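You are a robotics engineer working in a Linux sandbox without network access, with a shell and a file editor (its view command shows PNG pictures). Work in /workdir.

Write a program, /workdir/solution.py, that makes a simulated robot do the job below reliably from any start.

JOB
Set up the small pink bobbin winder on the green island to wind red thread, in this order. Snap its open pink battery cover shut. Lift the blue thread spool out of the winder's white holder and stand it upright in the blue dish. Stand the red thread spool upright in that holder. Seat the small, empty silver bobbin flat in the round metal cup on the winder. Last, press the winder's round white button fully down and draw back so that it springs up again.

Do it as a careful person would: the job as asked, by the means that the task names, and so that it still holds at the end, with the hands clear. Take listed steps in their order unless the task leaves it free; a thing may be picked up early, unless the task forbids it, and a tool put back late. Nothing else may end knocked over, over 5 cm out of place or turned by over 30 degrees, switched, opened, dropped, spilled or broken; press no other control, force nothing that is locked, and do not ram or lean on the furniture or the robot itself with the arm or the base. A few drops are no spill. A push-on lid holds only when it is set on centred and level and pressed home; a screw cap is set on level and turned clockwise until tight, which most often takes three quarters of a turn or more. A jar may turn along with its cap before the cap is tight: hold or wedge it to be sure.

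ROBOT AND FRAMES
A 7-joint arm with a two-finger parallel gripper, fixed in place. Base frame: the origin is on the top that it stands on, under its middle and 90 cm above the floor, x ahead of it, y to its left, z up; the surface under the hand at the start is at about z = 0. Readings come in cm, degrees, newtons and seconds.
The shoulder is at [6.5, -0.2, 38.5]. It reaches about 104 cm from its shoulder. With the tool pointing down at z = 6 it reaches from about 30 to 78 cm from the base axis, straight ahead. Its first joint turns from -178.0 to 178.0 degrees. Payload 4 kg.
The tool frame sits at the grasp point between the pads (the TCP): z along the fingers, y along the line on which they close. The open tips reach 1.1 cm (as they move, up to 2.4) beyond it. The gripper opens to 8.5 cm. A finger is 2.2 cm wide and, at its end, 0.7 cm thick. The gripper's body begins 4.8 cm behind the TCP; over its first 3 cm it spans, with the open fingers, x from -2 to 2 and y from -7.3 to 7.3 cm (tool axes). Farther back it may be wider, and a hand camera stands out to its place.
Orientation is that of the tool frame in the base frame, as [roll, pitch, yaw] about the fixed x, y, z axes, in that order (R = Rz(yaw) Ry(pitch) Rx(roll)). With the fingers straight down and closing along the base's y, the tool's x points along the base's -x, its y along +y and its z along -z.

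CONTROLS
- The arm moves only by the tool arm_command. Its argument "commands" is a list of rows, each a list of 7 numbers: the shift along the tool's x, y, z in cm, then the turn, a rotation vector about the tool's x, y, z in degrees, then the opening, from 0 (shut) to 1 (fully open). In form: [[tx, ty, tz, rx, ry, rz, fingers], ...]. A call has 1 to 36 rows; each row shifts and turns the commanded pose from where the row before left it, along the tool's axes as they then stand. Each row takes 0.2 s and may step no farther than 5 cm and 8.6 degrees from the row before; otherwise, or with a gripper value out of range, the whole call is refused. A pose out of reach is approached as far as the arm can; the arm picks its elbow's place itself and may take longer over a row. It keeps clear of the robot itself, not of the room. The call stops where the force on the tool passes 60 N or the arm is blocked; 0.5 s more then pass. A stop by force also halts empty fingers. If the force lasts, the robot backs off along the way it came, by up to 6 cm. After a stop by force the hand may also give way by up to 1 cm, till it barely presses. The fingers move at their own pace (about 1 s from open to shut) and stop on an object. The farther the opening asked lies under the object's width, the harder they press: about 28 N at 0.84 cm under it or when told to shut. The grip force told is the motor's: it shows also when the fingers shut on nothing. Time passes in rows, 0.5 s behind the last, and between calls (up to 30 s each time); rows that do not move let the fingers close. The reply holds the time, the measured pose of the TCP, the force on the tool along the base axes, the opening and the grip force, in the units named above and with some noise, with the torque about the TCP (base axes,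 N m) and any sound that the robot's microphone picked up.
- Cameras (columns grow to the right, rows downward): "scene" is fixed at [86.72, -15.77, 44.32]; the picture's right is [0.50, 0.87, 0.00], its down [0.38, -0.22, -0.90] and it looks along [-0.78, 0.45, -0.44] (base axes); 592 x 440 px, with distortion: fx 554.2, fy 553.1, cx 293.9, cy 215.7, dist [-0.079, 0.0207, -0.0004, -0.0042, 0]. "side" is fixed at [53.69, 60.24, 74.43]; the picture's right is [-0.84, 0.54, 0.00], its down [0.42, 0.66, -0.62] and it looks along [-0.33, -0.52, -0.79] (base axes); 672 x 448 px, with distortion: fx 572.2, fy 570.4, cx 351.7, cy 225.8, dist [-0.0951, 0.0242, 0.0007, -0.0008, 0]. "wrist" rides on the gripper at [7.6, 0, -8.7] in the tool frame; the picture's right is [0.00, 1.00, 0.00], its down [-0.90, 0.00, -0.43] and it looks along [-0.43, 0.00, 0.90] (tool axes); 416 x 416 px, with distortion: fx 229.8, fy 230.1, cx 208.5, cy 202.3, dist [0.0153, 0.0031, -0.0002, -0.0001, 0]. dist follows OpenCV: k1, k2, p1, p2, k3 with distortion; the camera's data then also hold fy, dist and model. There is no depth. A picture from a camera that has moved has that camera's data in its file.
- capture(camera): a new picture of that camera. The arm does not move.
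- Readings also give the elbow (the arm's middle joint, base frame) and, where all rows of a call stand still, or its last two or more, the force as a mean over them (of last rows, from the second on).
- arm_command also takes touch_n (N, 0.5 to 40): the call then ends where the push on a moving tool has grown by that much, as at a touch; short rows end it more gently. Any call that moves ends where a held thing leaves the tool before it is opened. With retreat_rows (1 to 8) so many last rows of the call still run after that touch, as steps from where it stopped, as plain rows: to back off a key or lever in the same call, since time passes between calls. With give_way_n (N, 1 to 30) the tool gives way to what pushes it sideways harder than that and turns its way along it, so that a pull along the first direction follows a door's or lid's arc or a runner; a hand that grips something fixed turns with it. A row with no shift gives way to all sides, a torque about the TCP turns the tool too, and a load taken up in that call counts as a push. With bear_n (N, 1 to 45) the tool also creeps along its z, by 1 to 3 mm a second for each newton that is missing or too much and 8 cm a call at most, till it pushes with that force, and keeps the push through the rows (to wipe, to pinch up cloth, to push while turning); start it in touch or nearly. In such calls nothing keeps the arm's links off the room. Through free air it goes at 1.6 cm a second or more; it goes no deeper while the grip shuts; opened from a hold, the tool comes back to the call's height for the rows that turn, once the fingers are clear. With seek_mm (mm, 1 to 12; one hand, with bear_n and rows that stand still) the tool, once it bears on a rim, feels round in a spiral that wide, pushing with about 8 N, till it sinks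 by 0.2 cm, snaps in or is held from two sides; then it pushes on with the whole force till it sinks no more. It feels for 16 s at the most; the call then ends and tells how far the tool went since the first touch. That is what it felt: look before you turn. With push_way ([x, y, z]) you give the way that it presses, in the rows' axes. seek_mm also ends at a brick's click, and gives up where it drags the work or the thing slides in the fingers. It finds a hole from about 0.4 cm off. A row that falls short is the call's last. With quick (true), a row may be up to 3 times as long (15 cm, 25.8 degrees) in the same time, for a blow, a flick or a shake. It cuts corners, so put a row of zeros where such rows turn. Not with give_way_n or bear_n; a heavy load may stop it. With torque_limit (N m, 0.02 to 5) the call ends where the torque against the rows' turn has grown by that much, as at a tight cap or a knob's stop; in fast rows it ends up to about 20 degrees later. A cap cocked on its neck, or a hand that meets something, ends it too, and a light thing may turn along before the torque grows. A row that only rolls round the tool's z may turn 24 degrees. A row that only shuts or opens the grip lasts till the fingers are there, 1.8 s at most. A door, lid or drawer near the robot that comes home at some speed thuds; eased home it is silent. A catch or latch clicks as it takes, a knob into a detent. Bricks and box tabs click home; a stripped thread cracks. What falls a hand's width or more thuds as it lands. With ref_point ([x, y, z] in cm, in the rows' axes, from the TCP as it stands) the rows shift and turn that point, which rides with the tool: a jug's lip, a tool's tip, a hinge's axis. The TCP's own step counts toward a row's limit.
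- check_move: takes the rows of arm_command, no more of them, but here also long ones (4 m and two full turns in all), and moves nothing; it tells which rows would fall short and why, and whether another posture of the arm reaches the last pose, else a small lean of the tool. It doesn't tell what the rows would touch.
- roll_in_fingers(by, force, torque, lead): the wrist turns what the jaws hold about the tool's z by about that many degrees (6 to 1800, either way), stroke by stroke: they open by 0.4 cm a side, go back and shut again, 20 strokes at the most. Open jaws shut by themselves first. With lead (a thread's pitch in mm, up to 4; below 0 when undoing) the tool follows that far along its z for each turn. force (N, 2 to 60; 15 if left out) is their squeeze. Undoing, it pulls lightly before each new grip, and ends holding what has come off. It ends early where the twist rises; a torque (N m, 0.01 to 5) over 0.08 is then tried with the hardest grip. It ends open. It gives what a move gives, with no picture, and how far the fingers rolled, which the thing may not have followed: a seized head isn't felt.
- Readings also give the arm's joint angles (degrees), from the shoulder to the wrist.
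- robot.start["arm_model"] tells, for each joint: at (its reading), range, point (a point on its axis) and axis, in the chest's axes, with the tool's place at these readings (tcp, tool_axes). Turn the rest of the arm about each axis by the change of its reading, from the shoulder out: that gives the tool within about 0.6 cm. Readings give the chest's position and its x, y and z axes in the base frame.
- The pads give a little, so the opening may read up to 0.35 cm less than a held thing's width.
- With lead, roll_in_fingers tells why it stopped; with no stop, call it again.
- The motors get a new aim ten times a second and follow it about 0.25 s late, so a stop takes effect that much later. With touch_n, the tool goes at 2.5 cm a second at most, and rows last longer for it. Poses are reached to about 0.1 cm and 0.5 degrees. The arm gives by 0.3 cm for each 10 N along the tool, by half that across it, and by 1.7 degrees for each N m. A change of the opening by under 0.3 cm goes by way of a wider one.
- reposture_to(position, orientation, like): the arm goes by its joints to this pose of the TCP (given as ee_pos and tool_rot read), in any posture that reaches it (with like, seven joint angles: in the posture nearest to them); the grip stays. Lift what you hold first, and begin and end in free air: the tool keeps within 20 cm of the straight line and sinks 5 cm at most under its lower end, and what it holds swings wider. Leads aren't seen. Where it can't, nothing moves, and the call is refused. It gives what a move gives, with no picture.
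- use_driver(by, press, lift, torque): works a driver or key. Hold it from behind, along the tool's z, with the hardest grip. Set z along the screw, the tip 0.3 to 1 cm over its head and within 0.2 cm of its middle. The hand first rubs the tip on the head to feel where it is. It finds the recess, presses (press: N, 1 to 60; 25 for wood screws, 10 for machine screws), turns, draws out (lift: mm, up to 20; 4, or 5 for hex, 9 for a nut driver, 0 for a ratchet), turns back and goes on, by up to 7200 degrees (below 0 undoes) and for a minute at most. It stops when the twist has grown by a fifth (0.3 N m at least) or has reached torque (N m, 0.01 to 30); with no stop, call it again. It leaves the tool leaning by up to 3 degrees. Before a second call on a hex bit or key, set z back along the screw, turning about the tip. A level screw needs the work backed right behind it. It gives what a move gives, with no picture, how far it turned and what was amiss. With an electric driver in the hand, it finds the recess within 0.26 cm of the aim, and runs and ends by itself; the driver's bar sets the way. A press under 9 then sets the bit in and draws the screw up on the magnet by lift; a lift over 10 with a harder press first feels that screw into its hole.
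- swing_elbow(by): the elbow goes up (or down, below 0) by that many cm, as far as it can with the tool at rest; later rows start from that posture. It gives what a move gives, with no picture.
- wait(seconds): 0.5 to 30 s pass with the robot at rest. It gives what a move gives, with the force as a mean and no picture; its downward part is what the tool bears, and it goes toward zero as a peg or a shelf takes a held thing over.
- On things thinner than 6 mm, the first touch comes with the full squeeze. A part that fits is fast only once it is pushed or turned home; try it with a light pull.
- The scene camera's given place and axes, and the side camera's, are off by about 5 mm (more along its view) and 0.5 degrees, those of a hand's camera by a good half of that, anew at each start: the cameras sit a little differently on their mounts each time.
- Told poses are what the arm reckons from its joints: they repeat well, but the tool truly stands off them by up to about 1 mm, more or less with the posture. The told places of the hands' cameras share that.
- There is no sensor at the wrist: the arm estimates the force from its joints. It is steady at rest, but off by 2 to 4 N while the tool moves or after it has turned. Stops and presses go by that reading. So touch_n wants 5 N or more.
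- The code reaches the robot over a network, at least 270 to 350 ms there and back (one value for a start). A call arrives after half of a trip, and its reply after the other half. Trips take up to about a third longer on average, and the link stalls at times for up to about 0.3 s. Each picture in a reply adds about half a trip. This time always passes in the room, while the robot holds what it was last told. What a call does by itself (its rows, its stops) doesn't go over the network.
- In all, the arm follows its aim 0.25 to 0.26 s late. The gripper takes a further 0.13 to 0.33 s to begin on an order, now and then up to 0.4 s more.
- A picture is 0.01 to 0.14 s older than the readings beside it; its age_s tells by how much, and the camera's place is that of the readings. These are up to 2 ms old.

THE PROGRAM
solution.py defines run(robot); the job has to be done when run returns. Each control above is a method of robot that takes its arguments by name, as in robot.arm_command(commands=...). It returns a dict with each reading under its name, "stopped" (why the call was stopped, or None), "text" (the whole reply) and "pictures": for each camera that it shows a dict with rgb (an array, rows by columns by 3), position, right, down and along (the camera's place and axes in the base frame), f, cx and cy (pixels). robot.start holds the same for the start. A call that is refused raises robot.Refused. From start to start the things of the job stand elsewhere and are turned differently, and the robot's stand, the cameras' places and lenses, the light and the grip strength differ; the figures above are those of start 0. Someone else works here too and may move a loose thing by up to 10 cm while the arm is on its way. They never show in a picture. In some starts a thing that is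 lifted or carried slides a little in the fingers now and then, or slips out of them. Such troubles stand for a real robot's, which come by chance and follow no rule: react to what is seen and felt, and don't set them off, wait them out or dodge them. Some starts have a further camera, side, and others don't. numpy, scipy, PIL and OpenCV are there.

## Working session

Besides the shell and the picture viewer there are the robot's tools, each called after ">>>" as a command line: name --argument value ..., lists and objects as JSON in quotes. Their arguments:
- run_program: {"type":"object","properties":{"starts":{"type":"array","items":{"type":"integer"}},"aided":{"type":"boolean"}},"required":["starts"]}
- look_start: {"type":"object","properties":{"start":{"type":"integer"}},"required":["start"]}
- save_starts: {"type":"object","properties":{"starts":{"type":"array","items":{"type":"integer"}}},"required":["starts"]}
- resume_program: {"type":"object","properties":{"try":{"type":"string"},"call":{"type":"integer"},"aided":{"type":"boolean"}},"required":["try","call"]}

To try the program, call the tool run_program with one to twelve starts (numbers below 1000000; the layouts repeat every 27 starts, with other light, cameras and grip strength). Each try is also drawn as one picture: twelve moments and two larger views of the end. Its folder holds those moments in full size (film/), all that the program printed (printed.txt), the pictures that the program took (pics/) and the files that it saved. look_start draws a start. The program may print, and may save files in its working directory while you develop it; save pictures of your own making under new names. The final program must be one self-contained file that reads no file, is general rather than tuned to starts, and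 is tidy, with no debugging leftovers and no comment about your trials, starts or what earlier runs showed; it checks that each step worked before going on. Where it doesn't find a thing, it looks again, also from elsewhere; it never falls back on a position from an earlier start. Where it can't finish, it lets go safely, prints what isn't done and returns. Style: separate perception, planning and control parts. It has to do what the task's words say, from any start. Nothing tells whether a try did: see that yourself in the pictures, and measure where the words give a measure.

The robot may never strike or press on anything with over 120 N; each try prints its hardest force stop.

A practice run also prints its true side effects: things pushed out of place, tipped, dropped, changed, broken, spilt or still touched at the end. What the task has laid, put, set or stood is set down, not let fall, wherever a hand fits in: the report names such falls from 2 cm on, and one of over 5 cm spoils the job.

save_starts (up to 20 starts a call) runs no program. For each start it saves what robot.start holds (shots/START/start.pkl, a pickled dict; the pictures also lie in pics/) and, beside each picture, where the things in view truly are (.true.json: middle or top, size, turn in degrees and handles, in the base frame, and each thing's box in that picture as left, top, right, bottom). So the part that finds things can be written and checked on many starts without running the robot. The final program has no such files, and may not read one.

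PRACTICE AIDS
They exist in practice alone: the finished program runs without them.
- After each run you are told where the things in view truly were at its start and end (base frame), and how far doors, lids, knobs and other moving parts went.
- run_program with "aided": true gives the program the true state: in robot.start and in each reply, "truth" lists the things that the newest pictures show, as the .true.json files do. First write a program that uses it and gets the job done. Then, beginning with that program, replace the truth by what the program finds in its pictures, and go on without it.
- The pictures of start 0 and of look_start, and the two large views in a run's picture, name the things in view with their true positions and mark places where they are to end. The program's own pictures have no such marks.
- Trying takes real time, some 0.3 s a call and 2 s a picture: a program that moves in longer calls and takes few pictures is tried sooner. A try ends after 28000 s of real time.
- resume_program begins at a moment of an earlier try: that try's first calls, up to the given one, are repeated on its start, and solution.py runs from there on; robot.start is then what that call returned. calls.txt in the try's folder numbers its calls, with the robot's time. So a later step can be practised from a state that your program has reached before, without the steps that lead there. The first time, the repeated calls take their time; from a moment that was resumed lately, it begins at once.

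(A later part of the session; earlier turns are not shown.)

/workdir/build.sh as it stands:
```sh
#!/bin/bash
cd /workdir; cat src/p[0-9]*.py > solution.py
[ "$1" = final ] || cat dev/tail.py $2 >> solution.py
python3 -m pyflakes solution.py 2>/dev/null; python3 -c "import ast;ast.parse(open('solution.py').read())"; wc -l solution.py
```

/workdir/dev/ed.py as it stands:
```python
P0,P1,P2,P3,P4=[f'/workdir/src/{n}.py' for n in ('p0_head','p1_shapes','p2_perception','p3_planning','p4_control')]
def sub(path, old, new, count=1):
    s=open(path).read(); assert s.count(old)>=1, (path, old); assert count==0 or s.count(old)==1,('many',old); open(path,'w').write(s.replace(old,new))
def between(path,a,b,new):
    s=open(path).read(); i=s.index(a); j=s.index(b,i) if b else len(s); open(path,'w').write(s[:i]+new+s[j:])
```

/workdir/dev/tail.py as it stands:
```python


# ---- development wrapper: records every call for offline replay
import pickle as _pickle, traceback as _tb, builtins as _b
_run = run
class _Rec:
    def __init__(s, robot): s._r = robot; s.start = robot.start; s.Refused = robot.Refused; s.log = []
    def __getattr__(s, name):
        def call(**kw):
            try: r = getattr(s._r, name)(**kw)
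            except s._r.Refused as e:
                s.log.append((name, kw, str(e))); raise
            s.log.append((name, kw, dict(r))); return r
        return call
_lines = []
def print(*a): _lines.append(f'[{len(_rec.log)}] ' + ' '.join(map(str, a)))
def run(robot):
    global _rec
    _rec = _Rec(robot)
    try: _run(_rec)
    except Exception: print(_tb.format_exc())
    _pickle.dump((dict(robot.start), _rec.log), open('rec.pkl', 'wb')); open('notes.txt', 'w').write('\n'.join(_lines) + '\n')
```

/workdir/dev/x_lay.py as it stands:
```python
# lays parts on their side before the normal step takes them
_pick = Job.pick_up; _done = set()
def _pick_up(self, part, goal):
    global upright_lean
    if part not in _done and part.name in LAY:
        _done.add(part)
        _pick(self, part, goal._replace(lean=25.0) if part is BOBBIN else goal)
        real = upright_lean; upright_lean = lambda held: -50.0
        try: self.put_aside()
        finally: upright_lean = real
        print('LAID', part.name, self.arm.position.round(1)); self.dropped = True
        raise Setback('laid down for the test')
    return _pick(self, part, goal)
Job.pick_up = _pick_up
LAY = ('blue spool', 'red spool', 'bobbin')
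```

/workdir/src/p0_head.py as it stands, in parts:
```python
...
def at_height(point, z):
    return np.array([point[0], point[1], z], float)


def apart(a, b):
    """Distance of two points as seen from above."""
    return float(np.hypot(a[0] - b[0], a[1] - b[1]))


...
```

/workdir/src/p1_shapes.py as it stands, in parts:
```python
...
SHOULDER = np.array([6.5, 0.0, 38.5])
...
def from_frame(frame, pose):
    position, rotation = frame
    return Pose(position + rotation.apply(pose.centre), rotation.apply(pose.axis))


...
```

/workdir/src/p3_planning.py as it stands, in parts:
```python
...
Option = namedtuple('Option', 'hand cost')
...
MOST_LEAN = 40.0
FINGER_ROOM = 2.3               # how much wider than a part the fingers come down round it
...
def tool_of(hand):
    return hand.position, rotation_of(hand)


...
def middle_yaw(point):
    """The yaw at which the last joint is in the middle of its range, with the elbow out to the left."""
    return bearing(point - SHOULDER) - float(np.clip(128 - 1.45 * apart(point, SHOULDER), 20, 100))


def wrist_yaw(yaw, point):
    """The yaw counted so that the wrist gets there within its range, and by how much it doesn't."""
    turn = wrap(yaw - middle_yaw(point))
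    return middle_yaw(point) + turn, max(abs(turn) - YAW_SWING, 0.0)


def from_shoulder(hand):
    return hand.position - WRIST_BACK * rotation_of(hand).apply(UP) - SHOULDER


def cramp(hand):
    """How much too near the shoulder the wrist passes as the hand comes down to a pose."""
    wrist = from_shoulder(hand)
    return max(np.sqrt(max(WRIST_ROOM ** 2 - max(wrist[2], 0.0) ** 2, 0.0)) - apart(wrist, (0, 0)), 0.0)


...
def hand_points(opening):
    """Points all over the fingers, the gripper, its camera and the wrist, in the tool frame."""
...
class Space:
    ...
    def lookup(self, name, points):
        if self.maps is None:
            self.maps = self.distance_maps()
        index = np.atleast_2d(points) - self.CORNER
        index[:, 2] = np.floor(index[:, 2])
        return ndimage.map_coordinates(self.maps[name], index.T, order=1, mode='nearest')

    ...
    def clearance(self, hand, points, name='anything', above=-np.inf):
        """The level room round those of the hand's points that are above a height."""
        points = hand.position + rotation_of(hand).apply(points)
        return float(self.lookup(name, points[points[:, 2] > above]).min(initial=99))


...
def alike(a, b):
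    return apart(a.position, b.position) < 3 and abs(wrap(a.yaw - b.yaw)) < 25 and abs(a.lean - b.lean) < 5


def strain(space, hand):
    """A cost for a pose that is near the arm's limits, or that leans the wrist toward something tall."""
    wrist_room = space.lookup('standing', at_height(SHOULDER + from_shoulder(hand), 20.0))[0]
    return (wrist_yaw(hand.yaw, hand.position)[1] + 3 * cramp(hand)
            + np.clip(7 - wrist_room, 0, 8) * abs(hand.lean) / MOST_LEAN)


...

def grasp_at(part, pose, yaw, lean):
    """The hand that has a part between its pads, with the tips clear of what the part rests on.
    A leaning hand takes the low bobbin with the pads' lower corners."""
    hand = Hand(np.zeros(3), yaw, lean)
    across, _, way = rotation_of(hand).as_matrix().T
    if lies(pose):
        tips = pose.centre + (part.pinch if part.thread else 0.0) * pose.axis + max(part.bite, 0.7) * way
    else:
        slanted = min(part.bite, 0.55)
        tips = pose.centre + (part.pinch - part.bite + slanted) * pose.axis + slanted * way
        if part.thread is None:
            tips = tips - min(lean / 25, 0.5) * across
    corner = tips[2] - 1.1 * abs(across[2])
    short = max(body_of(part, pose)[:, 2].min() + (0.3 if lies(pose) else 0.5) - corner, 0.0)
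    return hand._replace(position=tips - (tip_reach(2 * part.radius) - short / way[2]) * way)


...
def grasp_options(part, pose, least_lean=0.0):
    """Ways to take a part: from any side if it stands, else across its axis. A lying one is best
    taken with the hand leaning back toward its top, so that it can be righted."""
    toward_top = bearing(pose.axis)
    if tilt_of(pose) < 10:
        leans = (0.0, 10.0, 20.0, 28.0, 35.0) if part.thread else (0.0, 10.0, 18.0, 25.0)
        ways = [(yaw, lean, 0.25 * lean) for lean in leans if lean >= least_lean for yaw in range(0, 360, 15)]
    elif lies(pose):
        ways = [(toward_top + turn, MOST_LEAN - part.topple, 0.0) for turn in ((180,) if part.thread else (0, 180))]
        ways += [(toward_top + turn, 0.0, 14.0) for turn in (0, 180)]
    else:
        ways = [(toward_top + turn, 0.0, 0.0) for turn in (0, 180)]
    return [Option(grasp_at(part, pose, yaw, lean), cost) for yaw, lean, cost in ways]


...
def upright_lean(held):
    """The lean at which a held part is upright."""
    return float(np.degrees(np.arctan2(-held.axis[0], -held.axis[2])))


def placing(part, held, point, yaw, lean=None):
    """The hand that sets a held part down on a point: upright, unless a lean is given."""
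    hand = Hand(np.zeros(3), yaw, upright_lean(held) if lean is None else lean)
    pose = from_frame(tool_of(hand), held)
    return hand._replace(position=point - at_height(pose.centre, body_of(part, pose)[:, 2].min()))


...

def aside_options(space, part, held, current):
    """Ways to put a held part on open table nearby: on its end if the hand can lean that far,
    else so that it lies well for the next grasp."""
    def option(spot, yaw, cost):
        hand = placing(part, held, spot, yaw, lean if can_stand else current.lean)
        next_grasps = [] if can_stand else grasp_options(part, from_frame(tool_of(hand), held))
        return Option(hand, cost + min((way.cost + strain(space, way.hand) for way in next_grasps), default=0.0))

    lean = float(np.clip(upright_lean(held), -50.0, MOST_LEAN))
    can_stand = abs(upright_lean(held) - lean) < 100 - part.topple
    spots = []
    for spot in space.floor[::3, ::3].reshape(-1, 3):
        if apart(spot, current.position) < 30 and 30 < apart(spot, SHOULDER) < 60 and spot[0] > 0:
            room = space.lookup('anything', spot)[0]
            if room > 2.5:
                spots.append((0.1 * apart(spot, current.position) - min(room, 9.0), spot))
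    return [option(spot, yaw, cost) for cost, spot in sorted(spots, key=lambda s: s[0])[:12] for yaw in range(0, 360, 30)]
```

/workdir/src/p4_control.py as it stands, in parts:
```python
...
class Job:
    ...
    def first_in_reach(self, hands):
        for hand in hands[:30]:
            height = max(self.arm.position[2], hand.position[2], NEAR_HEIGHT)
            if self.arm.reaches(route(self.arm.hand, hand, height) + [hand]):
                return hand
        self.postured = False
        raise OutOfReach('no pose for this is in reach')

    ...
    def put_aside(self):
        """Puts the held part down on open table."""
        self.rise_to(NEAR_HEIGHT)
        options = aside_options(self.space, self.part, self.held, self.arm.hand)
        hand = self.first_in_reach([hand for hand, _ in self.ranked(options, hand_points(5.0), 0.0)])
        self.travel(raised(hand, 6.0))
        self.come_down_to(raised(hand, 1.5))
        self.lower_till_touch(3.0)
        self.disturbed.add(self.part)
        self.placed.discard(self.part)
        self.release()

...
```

```bash
cd /workdir && for s in 57 46; do echo == $s; sed 's/array//g; s/  */ /g' runs/018_start$s/notes.txt | grep -vE "\] (winder|calibr)" | cut -c1-150 | sed -n 2,34p; done
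```

```text
== 57
[38] seek dish [34. 20. 0.] [(1.0, 1.29, ([34.2, 20.1, 0.4]))]
[51] room [(-105, 0.0, 0.8), (-90, 0.0, 0.2), (-120, 0.0, 0.5), (-75, 0.0, -0.2)]
[62] hover blue spool 0.76 [-0.01 -0.04 0. ] -91 0.0
[64] pre 0.86 [-0.02 0.04 0.01]
[68] held 0.98 [-0.01 -0.03 -0. ] -0.0
[76] LAID blue spool [53.2 15.6 14.5]
[76] Setback: laid down for the test.
[86] seek blue spool [54. 16. 1.] [(1.0, 1.29, ([53.8, 16.5, 1.4])), (0.18, 0.27, ([29.5, 17.7, 2.9]))]
[106] located 3 [53.84 16.46 1.43] 90 -120 0.96
[118] room [(60, 0.0, 4.3), (60, -50.0, 0.7), (-120, 0.0, 4.3)]
[124] hover blue spool 1.0 [-0.01 0.02 -0. ] 60 0.0
[126] pre 0.94 [ 0.01 -0.01 0.01]
[130] held 0.74 [-0.02 -0.03 -0. ] 89.2
[138] Setback: the blue spool has to be taken anew.
[146] seek blue spool [51. 20. 1.] [(1.0, 1.3, ([51. , 20.1, 1.4])), (0.27, 0.27, ([29. , 19.3, 2.9]))]
[165] located 3 [50.96 20.11 1.46] 90 150 0.99
[173] room [(-30, 0.0, 5.6), (-30, -50.0, -0.5), (-210, 0.0, 5.6)]
[180] hover blue spool 1.0 [ 0.02 -0.01 -0. ] -30 0.0
[182] pre 0.9 [ 0.01 -0.01 0.01]
[186] held 0.76 [-0.03 -0.03 -0. ] 89.6
[194] Setback: the blue spool has to be taken anew.
[203] seek blue spool [52. 19. 1.] [(1.0, 1.3, ([51.1, 20. , 1.4])), (0.25, 0.25, ([29. , 19.3, 2.9]))]
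[223] located 3 [51.05 20.04 1.46] 90 150 0.99
[232] room [(-30, 0.0, 5.5), (-30, -50.0, -0.4), (-210, 0.0, 5.5)]
[239] hover blue spool 1.0 [ 0.01 0. -0. ] -30 0.0
[241] pre 0.88 [-0.02 -0.02 0.01]
[245] held 0.66 [-0.02 -0.01 -0. ] 89.2
[253] Setback: the blue spool has to be taken anew.
[262] seek blue spool [51. 19. 1.] [(1.0, 1.3, ([51. , 20. , 1.4])), (0.28, 0.28, ([29. , 19.2, 2.9]))]
[281] located 3 [51. 19.94 1.45] 90 150 0.99
[289] room [(-30, 0.0, 5.4), (-30, -50.0, -0.4), (-210, 0.0, 5.4)]
[296] hover blue spool 1.0 [ 0.01 -0.01 -0. ] -30 0.0
[298] pre 0.9 [ 0. -0.02 0.01]
== 46
[37] seek dish [46. 6. 0.] [(1.0, 1.3, ([45.9, 6.2, 0.4]))]
[46] room [(-60, 0.0, 5.5), (-45, 0.0, 5.5), (-75, 0.0, 5.3), (-30, 0.0, 5.2)]
[52] hover blue spool 0.84 [-0.01 -0.07 0. ] -30 10.0
[54] pre 0.76 [-0.05 0.02 0.01]
[58] held 0.91 [ 0. 0.06 -0. ] 10.4
[68] LAID blue spool [52.4 -6. 14.5]
[68] Setback: laid down for the test.
[77] seek blue spool [ 52. -10. 1.] [(1.0, 1.0, ([53.5, -7. , 1.4])), (0.23, 0.23, ([42.4, 8.6, 1.8]))]
[97] located 3 [53.5 -6.99 1.5 ] 90 151 0.99
[105] room [(-29, 0.0, 1.9), (-209, 0.0, 1.9), (-29, -50.0, -1.8)]
[111] hover blue spool 1.0 [ 0.02 -0.04 0. ] -29 0.0
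[113] pre 0.88 [-0.01 -0.03 0.01]
[117] held 0.82 [-0. 0.05 -0.15] 89.2
[125] Setback: the blue spool has to be taken anew.
[133] seek blue spool [54. -7. 1.] [(1.0, 1.29, ([54.1, -6.8, 1.4])), (0.31, 0.31, ([47.5, 11.6, 2.9]))]
[153] located 3 [54.13 -6.82 1.45] 90 120 0.99
[161] room [(-60, 0.0, 2.3), (-240, 0.0, 2.3), (-60, -50.0, -4.6)]
[170] hover blue spool 1.0 [-0.02 -0.02 0. ] -60 0.0
[172] pre 0.88 [-0. -0.02 0.01]
[177] held 0.62 [-0. 0.04 -0. ] 89.8
[185] Setback: the blue spool has to be taken anew.
[193] seek blue spool [54. -7. 1.] [(1.0, 1.29, ([54.2, -7. , 1.4])), (0.32, 0.32, ([47.5, 11.6, 2.9]))]
[209] located 3 [54.11 -6.97 1.47] 90 120 0.99
[218] room [(-60, 0.0, 2.4), (-240, 0.0, 2.4), (-60, -50.0, -4.2)]
[225] hover blue spool 1.0 [-0.02 -0.01 -0. ] -60 0.0
[227] pre 0.88 [ 0.01 -0.02 0.01]
[231] held 0.82 [-0. 0.05 -0.32] 85.5
[239] Setback: the blue spool has to be taken anew.
[247] seek blue spool [54. -7. 1.] [(0.98, 1.27, ([53.7, -7.2, 1.4])), (0.3, 0.3, ([47.3, 11.6, 2.9]))]
[263] located 3 [53.68 -7.15 1.45] 90 121 0.98
[274] room [(-59, 0.0, 2.6), (-239, 0.0, 2.6), (-59, -50.0, -4.2)]
[280] hover blue spool 0.98 [ 0.01 -0. 0. ] -59 0.0
[282] pre 0.87 [-0.02 0. 0.01]
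```

```bash
cd /workdir && PYTHONPATH=dev python3 - <<'E'
from ed import *
between(P3,"def strain(","def grasp_at(",'''def burden(space, hand, points, above=-np.inf):
    """A cost for a pose that is tight or near the arm's limits, and the room that it leaves."""
    sections = np.digitize(points[:, 2], (-7.5, -3.0))
    rooms = np.array([space.clearance(hand, points[sections == k], 'standing', above) for k in range(3)])
    seen_room = np.clip(space.clearance(hand, points, 'anything', above), -1.0, 2.5)
    wrist_room = space.lookup('standing', at_height(SHOULDER + from_shoulder(hand), 20.0))[0]
    tightness = (6 * np.maximum(1.5 - rooms, 0).sum() - 2 * seen_room - 0.5 * min(rooms.min(), 5.0)
                 + np.clip(7 - wrist_room, 0, 8) * abs(hand.lean) / MOST_LEAN)
    wrist, beyond = wrist_yaw(hand.yaw, hand.position)
    return tightness + beyond + 3 * cramp(hand) + 0.01 * abs(wrist - middle_yaw(hand.position)), rooms.min()


def rank_by_room(space, options, points, current, above, bumps):
    """Options for the hand, best first, each with the room that it leaves."""
    ranked = []
    for hand, cost in options:
        hand = hand._replace(yaw=wrist_yaw(hand.yaw, hand.position)[0])
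        extra, room = burden(space, hand, points, above)
        extra += 15 * sum(alike(hand, bump) for bump in bumps) + 0.004 * abs(hand.yaw - current.yaw)
        ranked.append((cost + extra, hand, room))
    return [(hand, room) for _, hand, room in sorted(ranked, key=lambda entry: entry[0])]


''')
sub(P3,"(toward_top + turn, 0.0, 14.0)","(toward_top + turn, 0.0, 28.0)")
between(P3,"def aside_options(",None,'''def aside_options(space, part, held, current, points):
    """Ways to put a held part on open table nearby: on its end if the hand can lean that far,
    else so that it lies well for the next grasp."""
    def option(spot, yaw):
        hand = placing(part, held, spot, yaw, lean if can_stand else current.lean)
        next_grasps = [] if can_stand else grasp_options(part, from_frame(tool_of(hand), held))
        ahead = min((way.cost + burden(space, way.hand, points)[0] for way in next_grasps), default=0.0)
        return Option(hand, cost_of(spot) + ahead)

    def cost_of(spot):
        return 0.08 * apart(spot, current.position) - min(space.lookup('anything', spot)[0], 9.0)

    lean = float(np.clip(upright_lean(held), -50.0, MOST_LEAN))
    can_stand = abs(upright_lean(held) - lean) < 100 - part.topple
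    spots = [spot for spot in space.floor[::4, ::4].reshape(-1, 3)
             if spot[0] > 0 and 27 < apart(spot, SHOULDER) < 60 and space.lookup('anything', spot)[0] > 2.5]
    return [option(spot, yaw) for spot in sorted(spots, key=cost_of)[:24] for yaw in range(0, 360, 30)]


''')
sub(P4,'''        options = aside_options(self.space, self.part, self.held, self.arm.hand)
        hand = self.first_in_reach([hand for hand, _ in self.ranked(options, hand_points(5.0), 0.0)])
''','''        points = hand_points(2 * self.part.radius + FINGER_ROOM)
        options = aside_options(self.space, self.part, self.held, self.arm.hand, points)
        hand = self.first_in_reach([hand for hand, _ in self.ranked(options, points, -np.inf)])
''')
E
./build.sh dev dev/x_lay.py; cat > dev/brief.sh <<'E'
#!/bin/bash
for d in /workdir/runs/$1_start*; do echo == $d; sed 's/array//g; s/  */ /g' $d/notes.txt | grep -vE "\] (winder|calibr|dish|seek|pre 0.[6-9]|held 0.[6-9][0-9]? \[ ?-?0.[01]|hover .* (0.[6-9]|1.0))" | sed -E 's/(room \[[^)]*\)).*/\1/' | cut -c1-130 | tr '\n' ';' | cut -c1-${2:-2600}; echo; done
E
chmod +x dev/brief.sh
```

```text
1872 solution.py
```

>>> run_program --starts '[57,46]' --aided true

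```text
start 57: the program ran to its end; ended at 1124 s after 486 calls; force stops 0; side effects: none; picture: runs/019_start57/film.png
truly, at the start (base frame, cm): winder battery cover middle [40.0, 1.0, 7.2], turned to 90.0 degrees (shut 0.0, open 90.0); thread spool middle [36.5, -0.5, 6.1], turned 0.0 degrees; button dish middle [34.2, 20.2, 1.8], turned 100.0 degrees; thread spool middle [40.8, -14.7, 2.5], turned -26.0 degrees; winder spool holder top [36.5, -0.5, 3.6], turned 90.0 degrees; empty bobbin middle [52.6, 8.8, 0.6], turned 82.0 degrees; inside of the winder spindle top [36.5, 8.5, 4.1], turned 90.0 degrees; winder button middle [40.7, 8.8, 3.9], slid to -0.0 (shut 0.0, open 0.3); winder spindle middle [36.5, 8.5, 4.1], turned to 0.0 degrees (shut 0.0, open 360.0); bobbin winder middle [38.3, 4.0, 3.0], turned 90.0 degrees; rechargeable battery middle [40.9, 1.1, 4.3], turned 90.0 degrees
truly, at the end (base frame, cm): winder battery cover middle [41.6, 0.9, 5.0], turned to -0.0 degrees (shut 0.0, open 90.0); thread spool middle [34.2, 20.0, 2.9], turned -67.0 degrees; button dish middle [34.2, 20.2, 1.8], turned 100.0 degrees; thread spool middle [36.5, -0.5, 6.1], turned -23.0 degrees; winder spool holder top [36.5, -0.5, 3.6], turned 90.0 degrees; empty bobbin middle [36.6, 8.4, 4.7], turned -158.0 degrees; inside of the winder spindle top [36.6, 8.5, 4.1], turned 90.0 degrees; winder button middle [40.8, 8.8, 3.9], slid to -0.0 (shut 0.0, open 0.3); winder spindle middle [36.6, 8.5, 4.1], turned to 9550.7 degrees (shut 0.0, open 360.0); bobbin winder middle [38.3, 4.0, 3.0], turned 90.0 degrees; heat press switch middle [68.6, 3.9, 15.9], turned to -0.0 degrees (shut 0.0, open 50.0); heat press dial middle [68.6, 9.1, 5.5],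 turned to 0.0 degrees (shut 0.0, open 180.0); coat button middle [25.3, -15.0, 0.2], turned 0.0 degrees; heat press plug middle [59.5, -25.8, 12.7], turned 180.0 degrees; heat press cord middle [62.1, -19.5, 2.5]
truly, parts that move: winder battery cover turns from 0 (shut) to 90 (open) degrees: 90 at the start, -0 to 90 on the way, -0 at the end; winder button slides from 0 (shut) to 3 (open) mm: -0 at the start, -0 to 3 on the way, -0 at the end; winder spindle turns from 0 (shut) to 360 (open) degrees: 0 at the start, -0.9 to 9550.7 on the way, 9550.7 at the end; heat press switch turns from 0 (shut) to 50 (open) degrees: -0 at the start, -0 to -0 on the way, -0 at the end; heat press dial turns from 0 (shut) to 180 (open) degrees: 0 at the start, 0 to 0 on the way, 0 at the end; winder battery bay spring slides from 0 (shut) to 3 (open) mm: 1.7 at the start, 1.7 to 1.7 on the way, 1.7 at the end; heat press lid turns from 0 (shut) to 58 (open) degrees: 57.7 at the start, 57.7 to 57.7 on the way, 57.7 at the end

start 46: the program ran to its end; ended at 925 s after 395 calls; force stops 0; side effects: spool blue tipped; picture: runs/019_start46/film.png
truly, at the start (base frame, cm): winder battery cover middle [32.3, 6.0, 7.2], turned to 90.0 degrees (shut 0.0, open 90.0); thread spool middle [28.8, 4.5, 6.1], turned 0.0 degrees; button dish middle [46.1, 6.2, 1.8], turned 129.0 degrees; thread spool middle [44.6, -11.9, 2.5], turned -36.0 degrees; winder spool holder top [28.8, 4.5, 3.6], turned 90.0 degrees; empty bobbin middle [27.8, 29.6, 0.6], turned 173.0 degrees; inside of the winder spindle top [28.8, 13.5, 4.1], turned 90.0 degrees; winder button middle [33.0, 13.8, 3.9], slid to -0.0 (shut 0.0, open 0.3); heat press plug middle [59.5, -20.8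, 12.7], turned 180.0 degrees; heat press cord middle [62.1, -14.5, 2.5]; heat press switch middle [68.6, 8.9, 15.9], turned to -0.0 degrees (shut 0.0, open 50.0); rechargeable battery middle [33.2, 6.1, 4.3], turned 90.0 degrees; heat press lid middle [89.0, 0.0, 28.5], turned to 57.7 degrees (shut 0.0, open 58.0); bobbin winder middle [30.6, 9.0, 3.0], turned 90.0 degrees; heat press dial middle [68.6, 14.1, 5.5], turned to 0.0 degrees (shut 0.0, open 180.0); heat press middle [83.7, 1.5, 8.5], turned -180.0 degrees
truly, at the end (base frame, cm): winder battery cover middle [33.9, 6.0, 5.0], turned to -0.0 degrees (shut 0.0, open 90.0); thread spool middle [47.4, -14.6, 1.4], turned -6.0 degrees; button dish middle [46.1, 6.2, 1.8], turned 129.0 degrees; thread spool middle [44.0, -11.5, 2.5], turned -38.0 degrees; winder spool holder top [28.8, 4.5, 3.6], turned 90.0 degrees; empty bobbin middle [27.8, 29.6, 0.6], turned 173.0 degrees; inside of the winder spindle top [28.8, 13.5, 4.1], turned 90.0 degrees; winder button middle [33.0, 13.8, 3.9], slid to -0.0 (shut 0.0, open 0.3); heat press plug middle [59.5, -20.8, 12.7], turned 180.0 degrees; heat press cord middle [62.1, -14.5, 2.5]; heat press switch middle [68.6, 8.9, 15.9], turned to -0.0 degrees (shut 0.0, open 50.0); bobbin winder middle [30.6, 9.0, 3.0], turned 90.0 degrees; winder spindle middle [28.8, 13.5, 4.1], turned to -0.0 degrees (shut 0.0, open 360.0); coat button middle [17.6, -10.0, 0.2], turned 0.0 degrees; heat press dial middle [68.6, 14.1, 5.5], turned to 0.0 degrees (shut 0.0, open 180.0); heat press middle [83.7, 1.5, 8.5], turned -180.0 degrees
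truly, parts that move: winder battery cover turns from 0 (shut) to 90 (open) degrees: 90 at the start, -0 to 90 on the way, -0 at the end; winder button slides from 0 (shut) to 3 (open) mm: -0 at the start, -0 to -0 on the way, -0 at the end; heat press switch turns from 0 (shut) to 50 (open) degrees: -0 at the start, -0 to -0 on the way, -0 at the end; heat press lid turns from 0 (shut) to 58 (open) degrees: 57.7 at the start, 57.7 to 57.7 on the way, 57.7 at the end; heat press dial turns from 0 (shut) to 180 (open) degrees: 0 at the start, 0 to 0 on the way, 0 at the end; winder spindle turns from 0 (shut) to 360 (open) degrees: 0 at the start, 0 to 0 on the way, -0 at the end; winder battery bay spring slides from 0 (shut) to 3 (open) mm: 1.7 at the start, 1.7 to 1.7 on the way, 1.7 at the end
```

```bash
cd /workdir && dev/brief.sh 019
```

```text
== /workdir/runs/019_start46
[46] room [(-75, 0.0, 5.1);[69] LAID blue spool [ 47. -14.3 14.5];[69] Setback: laid down for the test.;[95] located 3 [ 47.39 -14.55 1.39] 90 84 0.94;[106] room [(-96, -50.0, -0.7);[117] Setback: the arm didn't get where it was sent (stopped in row 6: the force on the tool changed by as much as was asked; the ;[151] located 3 [ 47.39 -14.56 1.43] 90 84 0.93;[161] room [(-96, -50.0, -0.5);[171] Setback: the arm didn't get where it was sent (stopped in row 6: the force on the tool changed by as much as was asked; the ;[200] located 3 [ 47.37 -14.58 1.46] 90 84 0.94;[209] room [(-96, 0.0, -0.5);[217] Setback: the arm didn't get where it was sent (stopped in row 6: the force on the tool changed by as much as was asked; the ;[244] located 3 [ 47.37 -14.54 1.44] 90 84 0.93;[252] room [(-96, -50.0, -0.5);[261] Setback: the arm didn't get where it was sent (stopped in row 6: the force on the tool changed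 by as much as was asked; the ;[288] located 3 [ 47.36 -14.54 1.43] 90 84 0.93;[296] room [(-96, 0.0, -0.5);[304] Setback: the arm didn't get where it was sent (stopped in row 6: the force on the tool changed by as much as was asked; the ;[331] located 3 [ 47.38 -14.54 1.41] 90 84 0.94;[339] room [(84, 0.0, -0.5);[350] Setback: the arm didn't get where it was sent (stopped in row 7: the force on the tool changed by as much as was asked; the ;[376] located 3 [ 47.37 -14.56 1.41] 90 84 0.98;[385] room [(-96, -50.0, -0.5);[393] Setback: the arm didn't get where it was sent (stopped in row 6: the force on the tool changed by as much as was asked; the ;[394] Gave up, as it went wrong too often. Not done: stand the blue spool in the dish, stand the red spool in the holder, seat the;

== /workdir/runs/019_start57
[55] room [(-105, 0.0, 0.8);[79] LAID blue spool [53.4 15.9 14.5];[79] Setback: laid down for the test.;[108] located 3 [54.58 15.91 1.45] 89 -180 0.98;[115] room [(0, -50.0, -0.1);[135] Setback: the blue spool has to be taken anew.;[167] located 3 [50.83 20.29 2.54] 0 -153 1.0;[167] room [(-45, 0.0, 4.8);[177] held 0.97 [-0. -0.03 -0. ] -0.2;[181] held 0.84 [-0. 0. 0.] -0.4;[184] blue stopped 0.02;[187] in dish 0.66 [ 0.03 -0.02 2.5 ];[200] room [(-165, 0.0, 4.2);[221] LAID red spool [ 38.9 -18.1 14.4];[221] Setback: laid down for the test.;[248] located 3 [ 38.56 -18.51 1.42] 90 95 0.94;[256] room [(-85, -50.0, -0.3);[271] held 0.55 [-0.01 -0.05 0. ] 39.7;[280] Setback: the red spool has to be taken anew.;[310] located 3 [ 43.15 -11.92 2.54] 0 171 0.93;[310] room [(-90, 0.0, 6.3);[323] held 0.91 [-0. -0. 0.] -0.3;[325] held 0.92 [ 0. -0. 0.] -0.3;[326] red spool stopped [-0.09 -0.05 0.04];[334] seat red spool 0.9 [-0.06 -0.04];[342] room [(-90, 25.0, 2.5);[364] Setback: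 the bobbin slipped out of the fingers.;[391] located 3 [55.65 3.17 1.14] 86 108 0.72;[400] room [(-72, -25.0, 1.2);[408] pre 0.5 [0.15 0.1 0. ];[420] Setback: the bobbin has to be taken anew.;[447] located 3 [ 51.17 -12.05 0.57] 3 164 0.96;[447] room [(-120, 0.0, 4.8);[465] bobbin stopped [0.01 0.06 0.04];[472] seat bobbin 0.98 [0.08 0.05];[475] in dish 0.68 [ 0.03 -0.03 2.5 ];[485] button True True;[485] The winder is set up.;
```

```bash
cd /workdir && ls && wc -l src/*.py && cat build.sh && ls dev | head -100
```

```text
build.sh
dev
pics
runs
shots
solution.py
src
start0
   53 src/p0_head.py
  105 src/p1_shapes.py
  598 src/p2_perception.py
  396 src/p3_planning.py
  683 src/p4_control.py
 1835 total
#!/bin/bash
cd /workdir; cat src/p[0-9]*.py > solution.py
[ "$1" = final ] || cat dev/tail.py $2 >> solution.py
python3 -m pyflakes solution.py 2>/dev/null; python3 -c "import ast;ast.parse(open('solution.py').read())"; wc -l solution.py
a.png
aided1.py
b.png
brief.sh
c.png
calls.py
cam.py
core.py
ed.py
exact.py
lib.py
lying.pkl
m_scene0.png
m_scene1.png
m_scene2.png
m_side0.png
m_side1.png
m_side2.png
m_w.png
m_wrist0.png
m_wrist1.png
m_wrist2.png
mont.py
mounts.pkl
notes.sh
rel.py
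replay.py
src_016
src_v1
summ.py
summ2.py
t1.py
t10.py
t11.py
t12.py
t13.py
t14.py
t15.py
t16.py
t17.py
t18.py
t19.py
t2.py
t20.py
t21.py
t22.py
t23.py
t24.py
t25.py
t26.py
t27.py
t28.py
t29.py
t3.py
t30.py
t31.py
t32.py
t4.py
t40.py
t41.py
t42.py
t43.py
t44.py
t45.py
t5.py
t6.py
t7.py
t8.py
t9.py
tail.py
x_drop.py
x_lay.py
x_probe.py
z1.py
zoom.png
```

```bash
cd /workdir && cat src/p0_head.py src/p1_shapes.py
```

```text
"""Sets up the bobbin winder: cover shut, spools changed, bobbin seated, button pressed.

Lengths are in cm and angles in degrees, in the base frame unless said otherwise.
The file has four parts: the shapes of things, perception, planning and control.
"""
import copy
from collections import namedtuple
from functools import cached_property

import cv2
import numpy as np
from scipy import ndimage
from scipy.spatial.transform import Rotation

UP = np.array([0.0, 0.0, 1.0])


def unit(v):
    return v / (np.linalg.norm(v, axis=-1, keepdims=True) + 1e-9)


def wrap(angle):
    return (angle + 180.0) % 360.0 - 180.0


def ramp(value, zero_at, one_at):
    return float(np.clip((value - zero_at) / (one_at - zero_at), 0, 1))


def heading(yaw):
    return np.array([np.cos(np.radians(yaw)), np.sin(np.radians(yaw)), 0.0])


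def bearing(v):
    return float(np.degrees(np.arctan2(v[1], v[0])))


def at_height(point, z):
    return np.array([point[0], point[1], z], float)


def apart(a, b):
    """Distance of two points as seen from above."""
    return float(np.hypot(a[0] - b[0], a[1] - b[1]))


def spokes(axis, count):
    """Evenly spread directions square to an axis."""
    first = unit(np.cross(axis, [0.6, 0.48, 0.64]))
    angles = np.linspace(0, 2 * np.pi, count, endpoint=False)[:, None]
    return np.cos(angles) * first + np.sin(angles) * np.cross(axis, first)


# ======================================================================== shapes

# Colour contrasts: weights on red, green and blue. ANY stands for a change of any kind.
LIGHT = np.array([1.0, 1.0, 1.0]) / 3
PINK = np.array([1.0, -2.0, 1.0]) / 1.5
RED = np.array([1.0, -0.5, -0.5])
BLUE = np.array([-0.5, -0.5, 1.0])
YELLOW = -BLUE
ANY = np.zeros(3)

# A loose round part. The pads pinch it so far up from its middle, and the tips reach past that
# point by bite. Turned up by topple degrees from lying, it comes to stand on its end.
Part = namedtuple('Part', 'name radius height thread pinch bite topple')
BLUE_SPOOL = Part('blue spool', 1.43, 5.0, 'blue', 1.0, 1.15, 90.0)
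RED_SPOOL = BLUE_SPOOL._replace(name='red spool', thread='red')
BOBBIN = Part('bobbin', 1.02, 1.2, None, 0.3, 0.35, 65.0)

# Where a part is: its middle and the way its axis points.
Pose = namedtuple('Pose', 'centre axis')

DISH_RADIUS, DISH_HEIGHT, DISH_FLOOR = 5.85, 3.6, 0.4
SHOULDER = np.array([6.5, 0.0, 38.5])
FULL_OPENING = 8.5


def standing(part, foot):
    return Pose(foot + UP * part.height / 2, UP)


def foot_of(part, pose):
    return pose.centre - pose.axis * part.height / 2


def body_of(part, pose, margin=0.0):
    """The corners of a convex body round a part."""
    rim = (part.radius + margin) * spokes(pose.axis, 16)
    return np.vstack([pose.centre + side * (part.height / 2 + margin) * pose.axis + rim for side in (-1, 1)])


def from_frame(frame, pose):
    position, rotation = frame
    return Pose(position + rotation.apply(pose.centre), rotation.apply(pose.axis))


def into_frame(frame, pose):
    position, rotation = frame
    return Pose(rotation.inv().apply(pose.centre - position), rotation.inv().apply(pose.axis))


def tilt_of(pose):
    return float(np.degrees(np.arccos(np.clip(abs(pose.axis[2]), 0, 1))))


def lies(pose):
    return tilt_of(pose) > 60


class Winder:
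    """The winder's layout: u runs across it toward the cover, v along it toward the cup."""
    HALF_U, HALF_V, TOP, ROUNDING = 4.5, 7.5, 3.6, 0.7
    HOLDER_RIM, CUP_RIM = 5.1, 4.6
    HOLDER_PLAY, CUP_PLAY = 0.22, 0.13
    HINGE_U, COVER_V, COVER_TOP = 1.4, -3.0, 5.4

    def __init__(self, x, y, yaw):
        self.pose = np.array([x, y, yaw], float)
        self.yaw = float(yaw)
        self.centre = np.array([x, y, 0.0])
        self.frame = self.centre, Rotation.from_euler('z', yaw, degrees=True)
        self.u, self.v = heading(yaw), heading(yaw + 90)
        self.holder = self.at(-1.8, -4.5, self.TOP)
        self.cup = self.at(-1.8, 4.5, 4.1)
        self.button = self.at(2.4, 4.8, 4.1)
        self.lamp = self.at(2.6, 1.6, 3.65)

    def at(self, u, v, z):
        return self.centre + u * self.u + v * self.v + z * UP

    def covers(self, points, margin=0.0):
        d = np.asarray(points) - self.centre
        return (abs(d @ self.u) < self.HALF_U + margin) & (abs(d @ self.v) < self.HALF_V + margin)


def tip_reach(opening):
    """How far the finger tips stand out beyond the TCP; the fingers swing on links."""
    return float(np.sqrt(5.715 ** 2 - (opening / 2 - 0.6) ** 2) - 3.293)


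def corners(xs, ys, zs):
    return np.array([[x, y, z] for x in xs for y in ys for z in zs], float)


def finger_hulls(opening):
    """Convex pieces of the fingers as the wrist camera sees them, in the tool frame."""
    tip, y = tip_reach(opening), opening / 2
    one = [corners((-0.85, 0.85), (y, y + 0.75), (tip, tip - 3.9)),
           np.vstack([corners((-0.7, 0.7), (y + 0.5, y + 1.4), (tip - 0.5,)),
                      corners((-0.9, 0.9), (y + 0.5, y + 1.9), (tip - 3.9,))]),
           np.vstack([corners((-1.3, 1.3), (y + 0.05, y + 2.0), (tip - 4.2,)),
                      corners((-1.5, 1.5), (0.7 * y, y / 2 + 4.0), (-7.5,))]),
           np.vstack([corners((-1.1, 1.1), (y + 1.8, y + 3.8), (tip - 4.5,)),
                      corners((-1.1, 1.1), (2.0, y / 2 + 6.8), (-8.0,))])]
    return one + [hull * (1, -1, 1) for hull in one] + [corners((-3.0, 2.0), (-3, 3), (-6.2, -8.0))]
```

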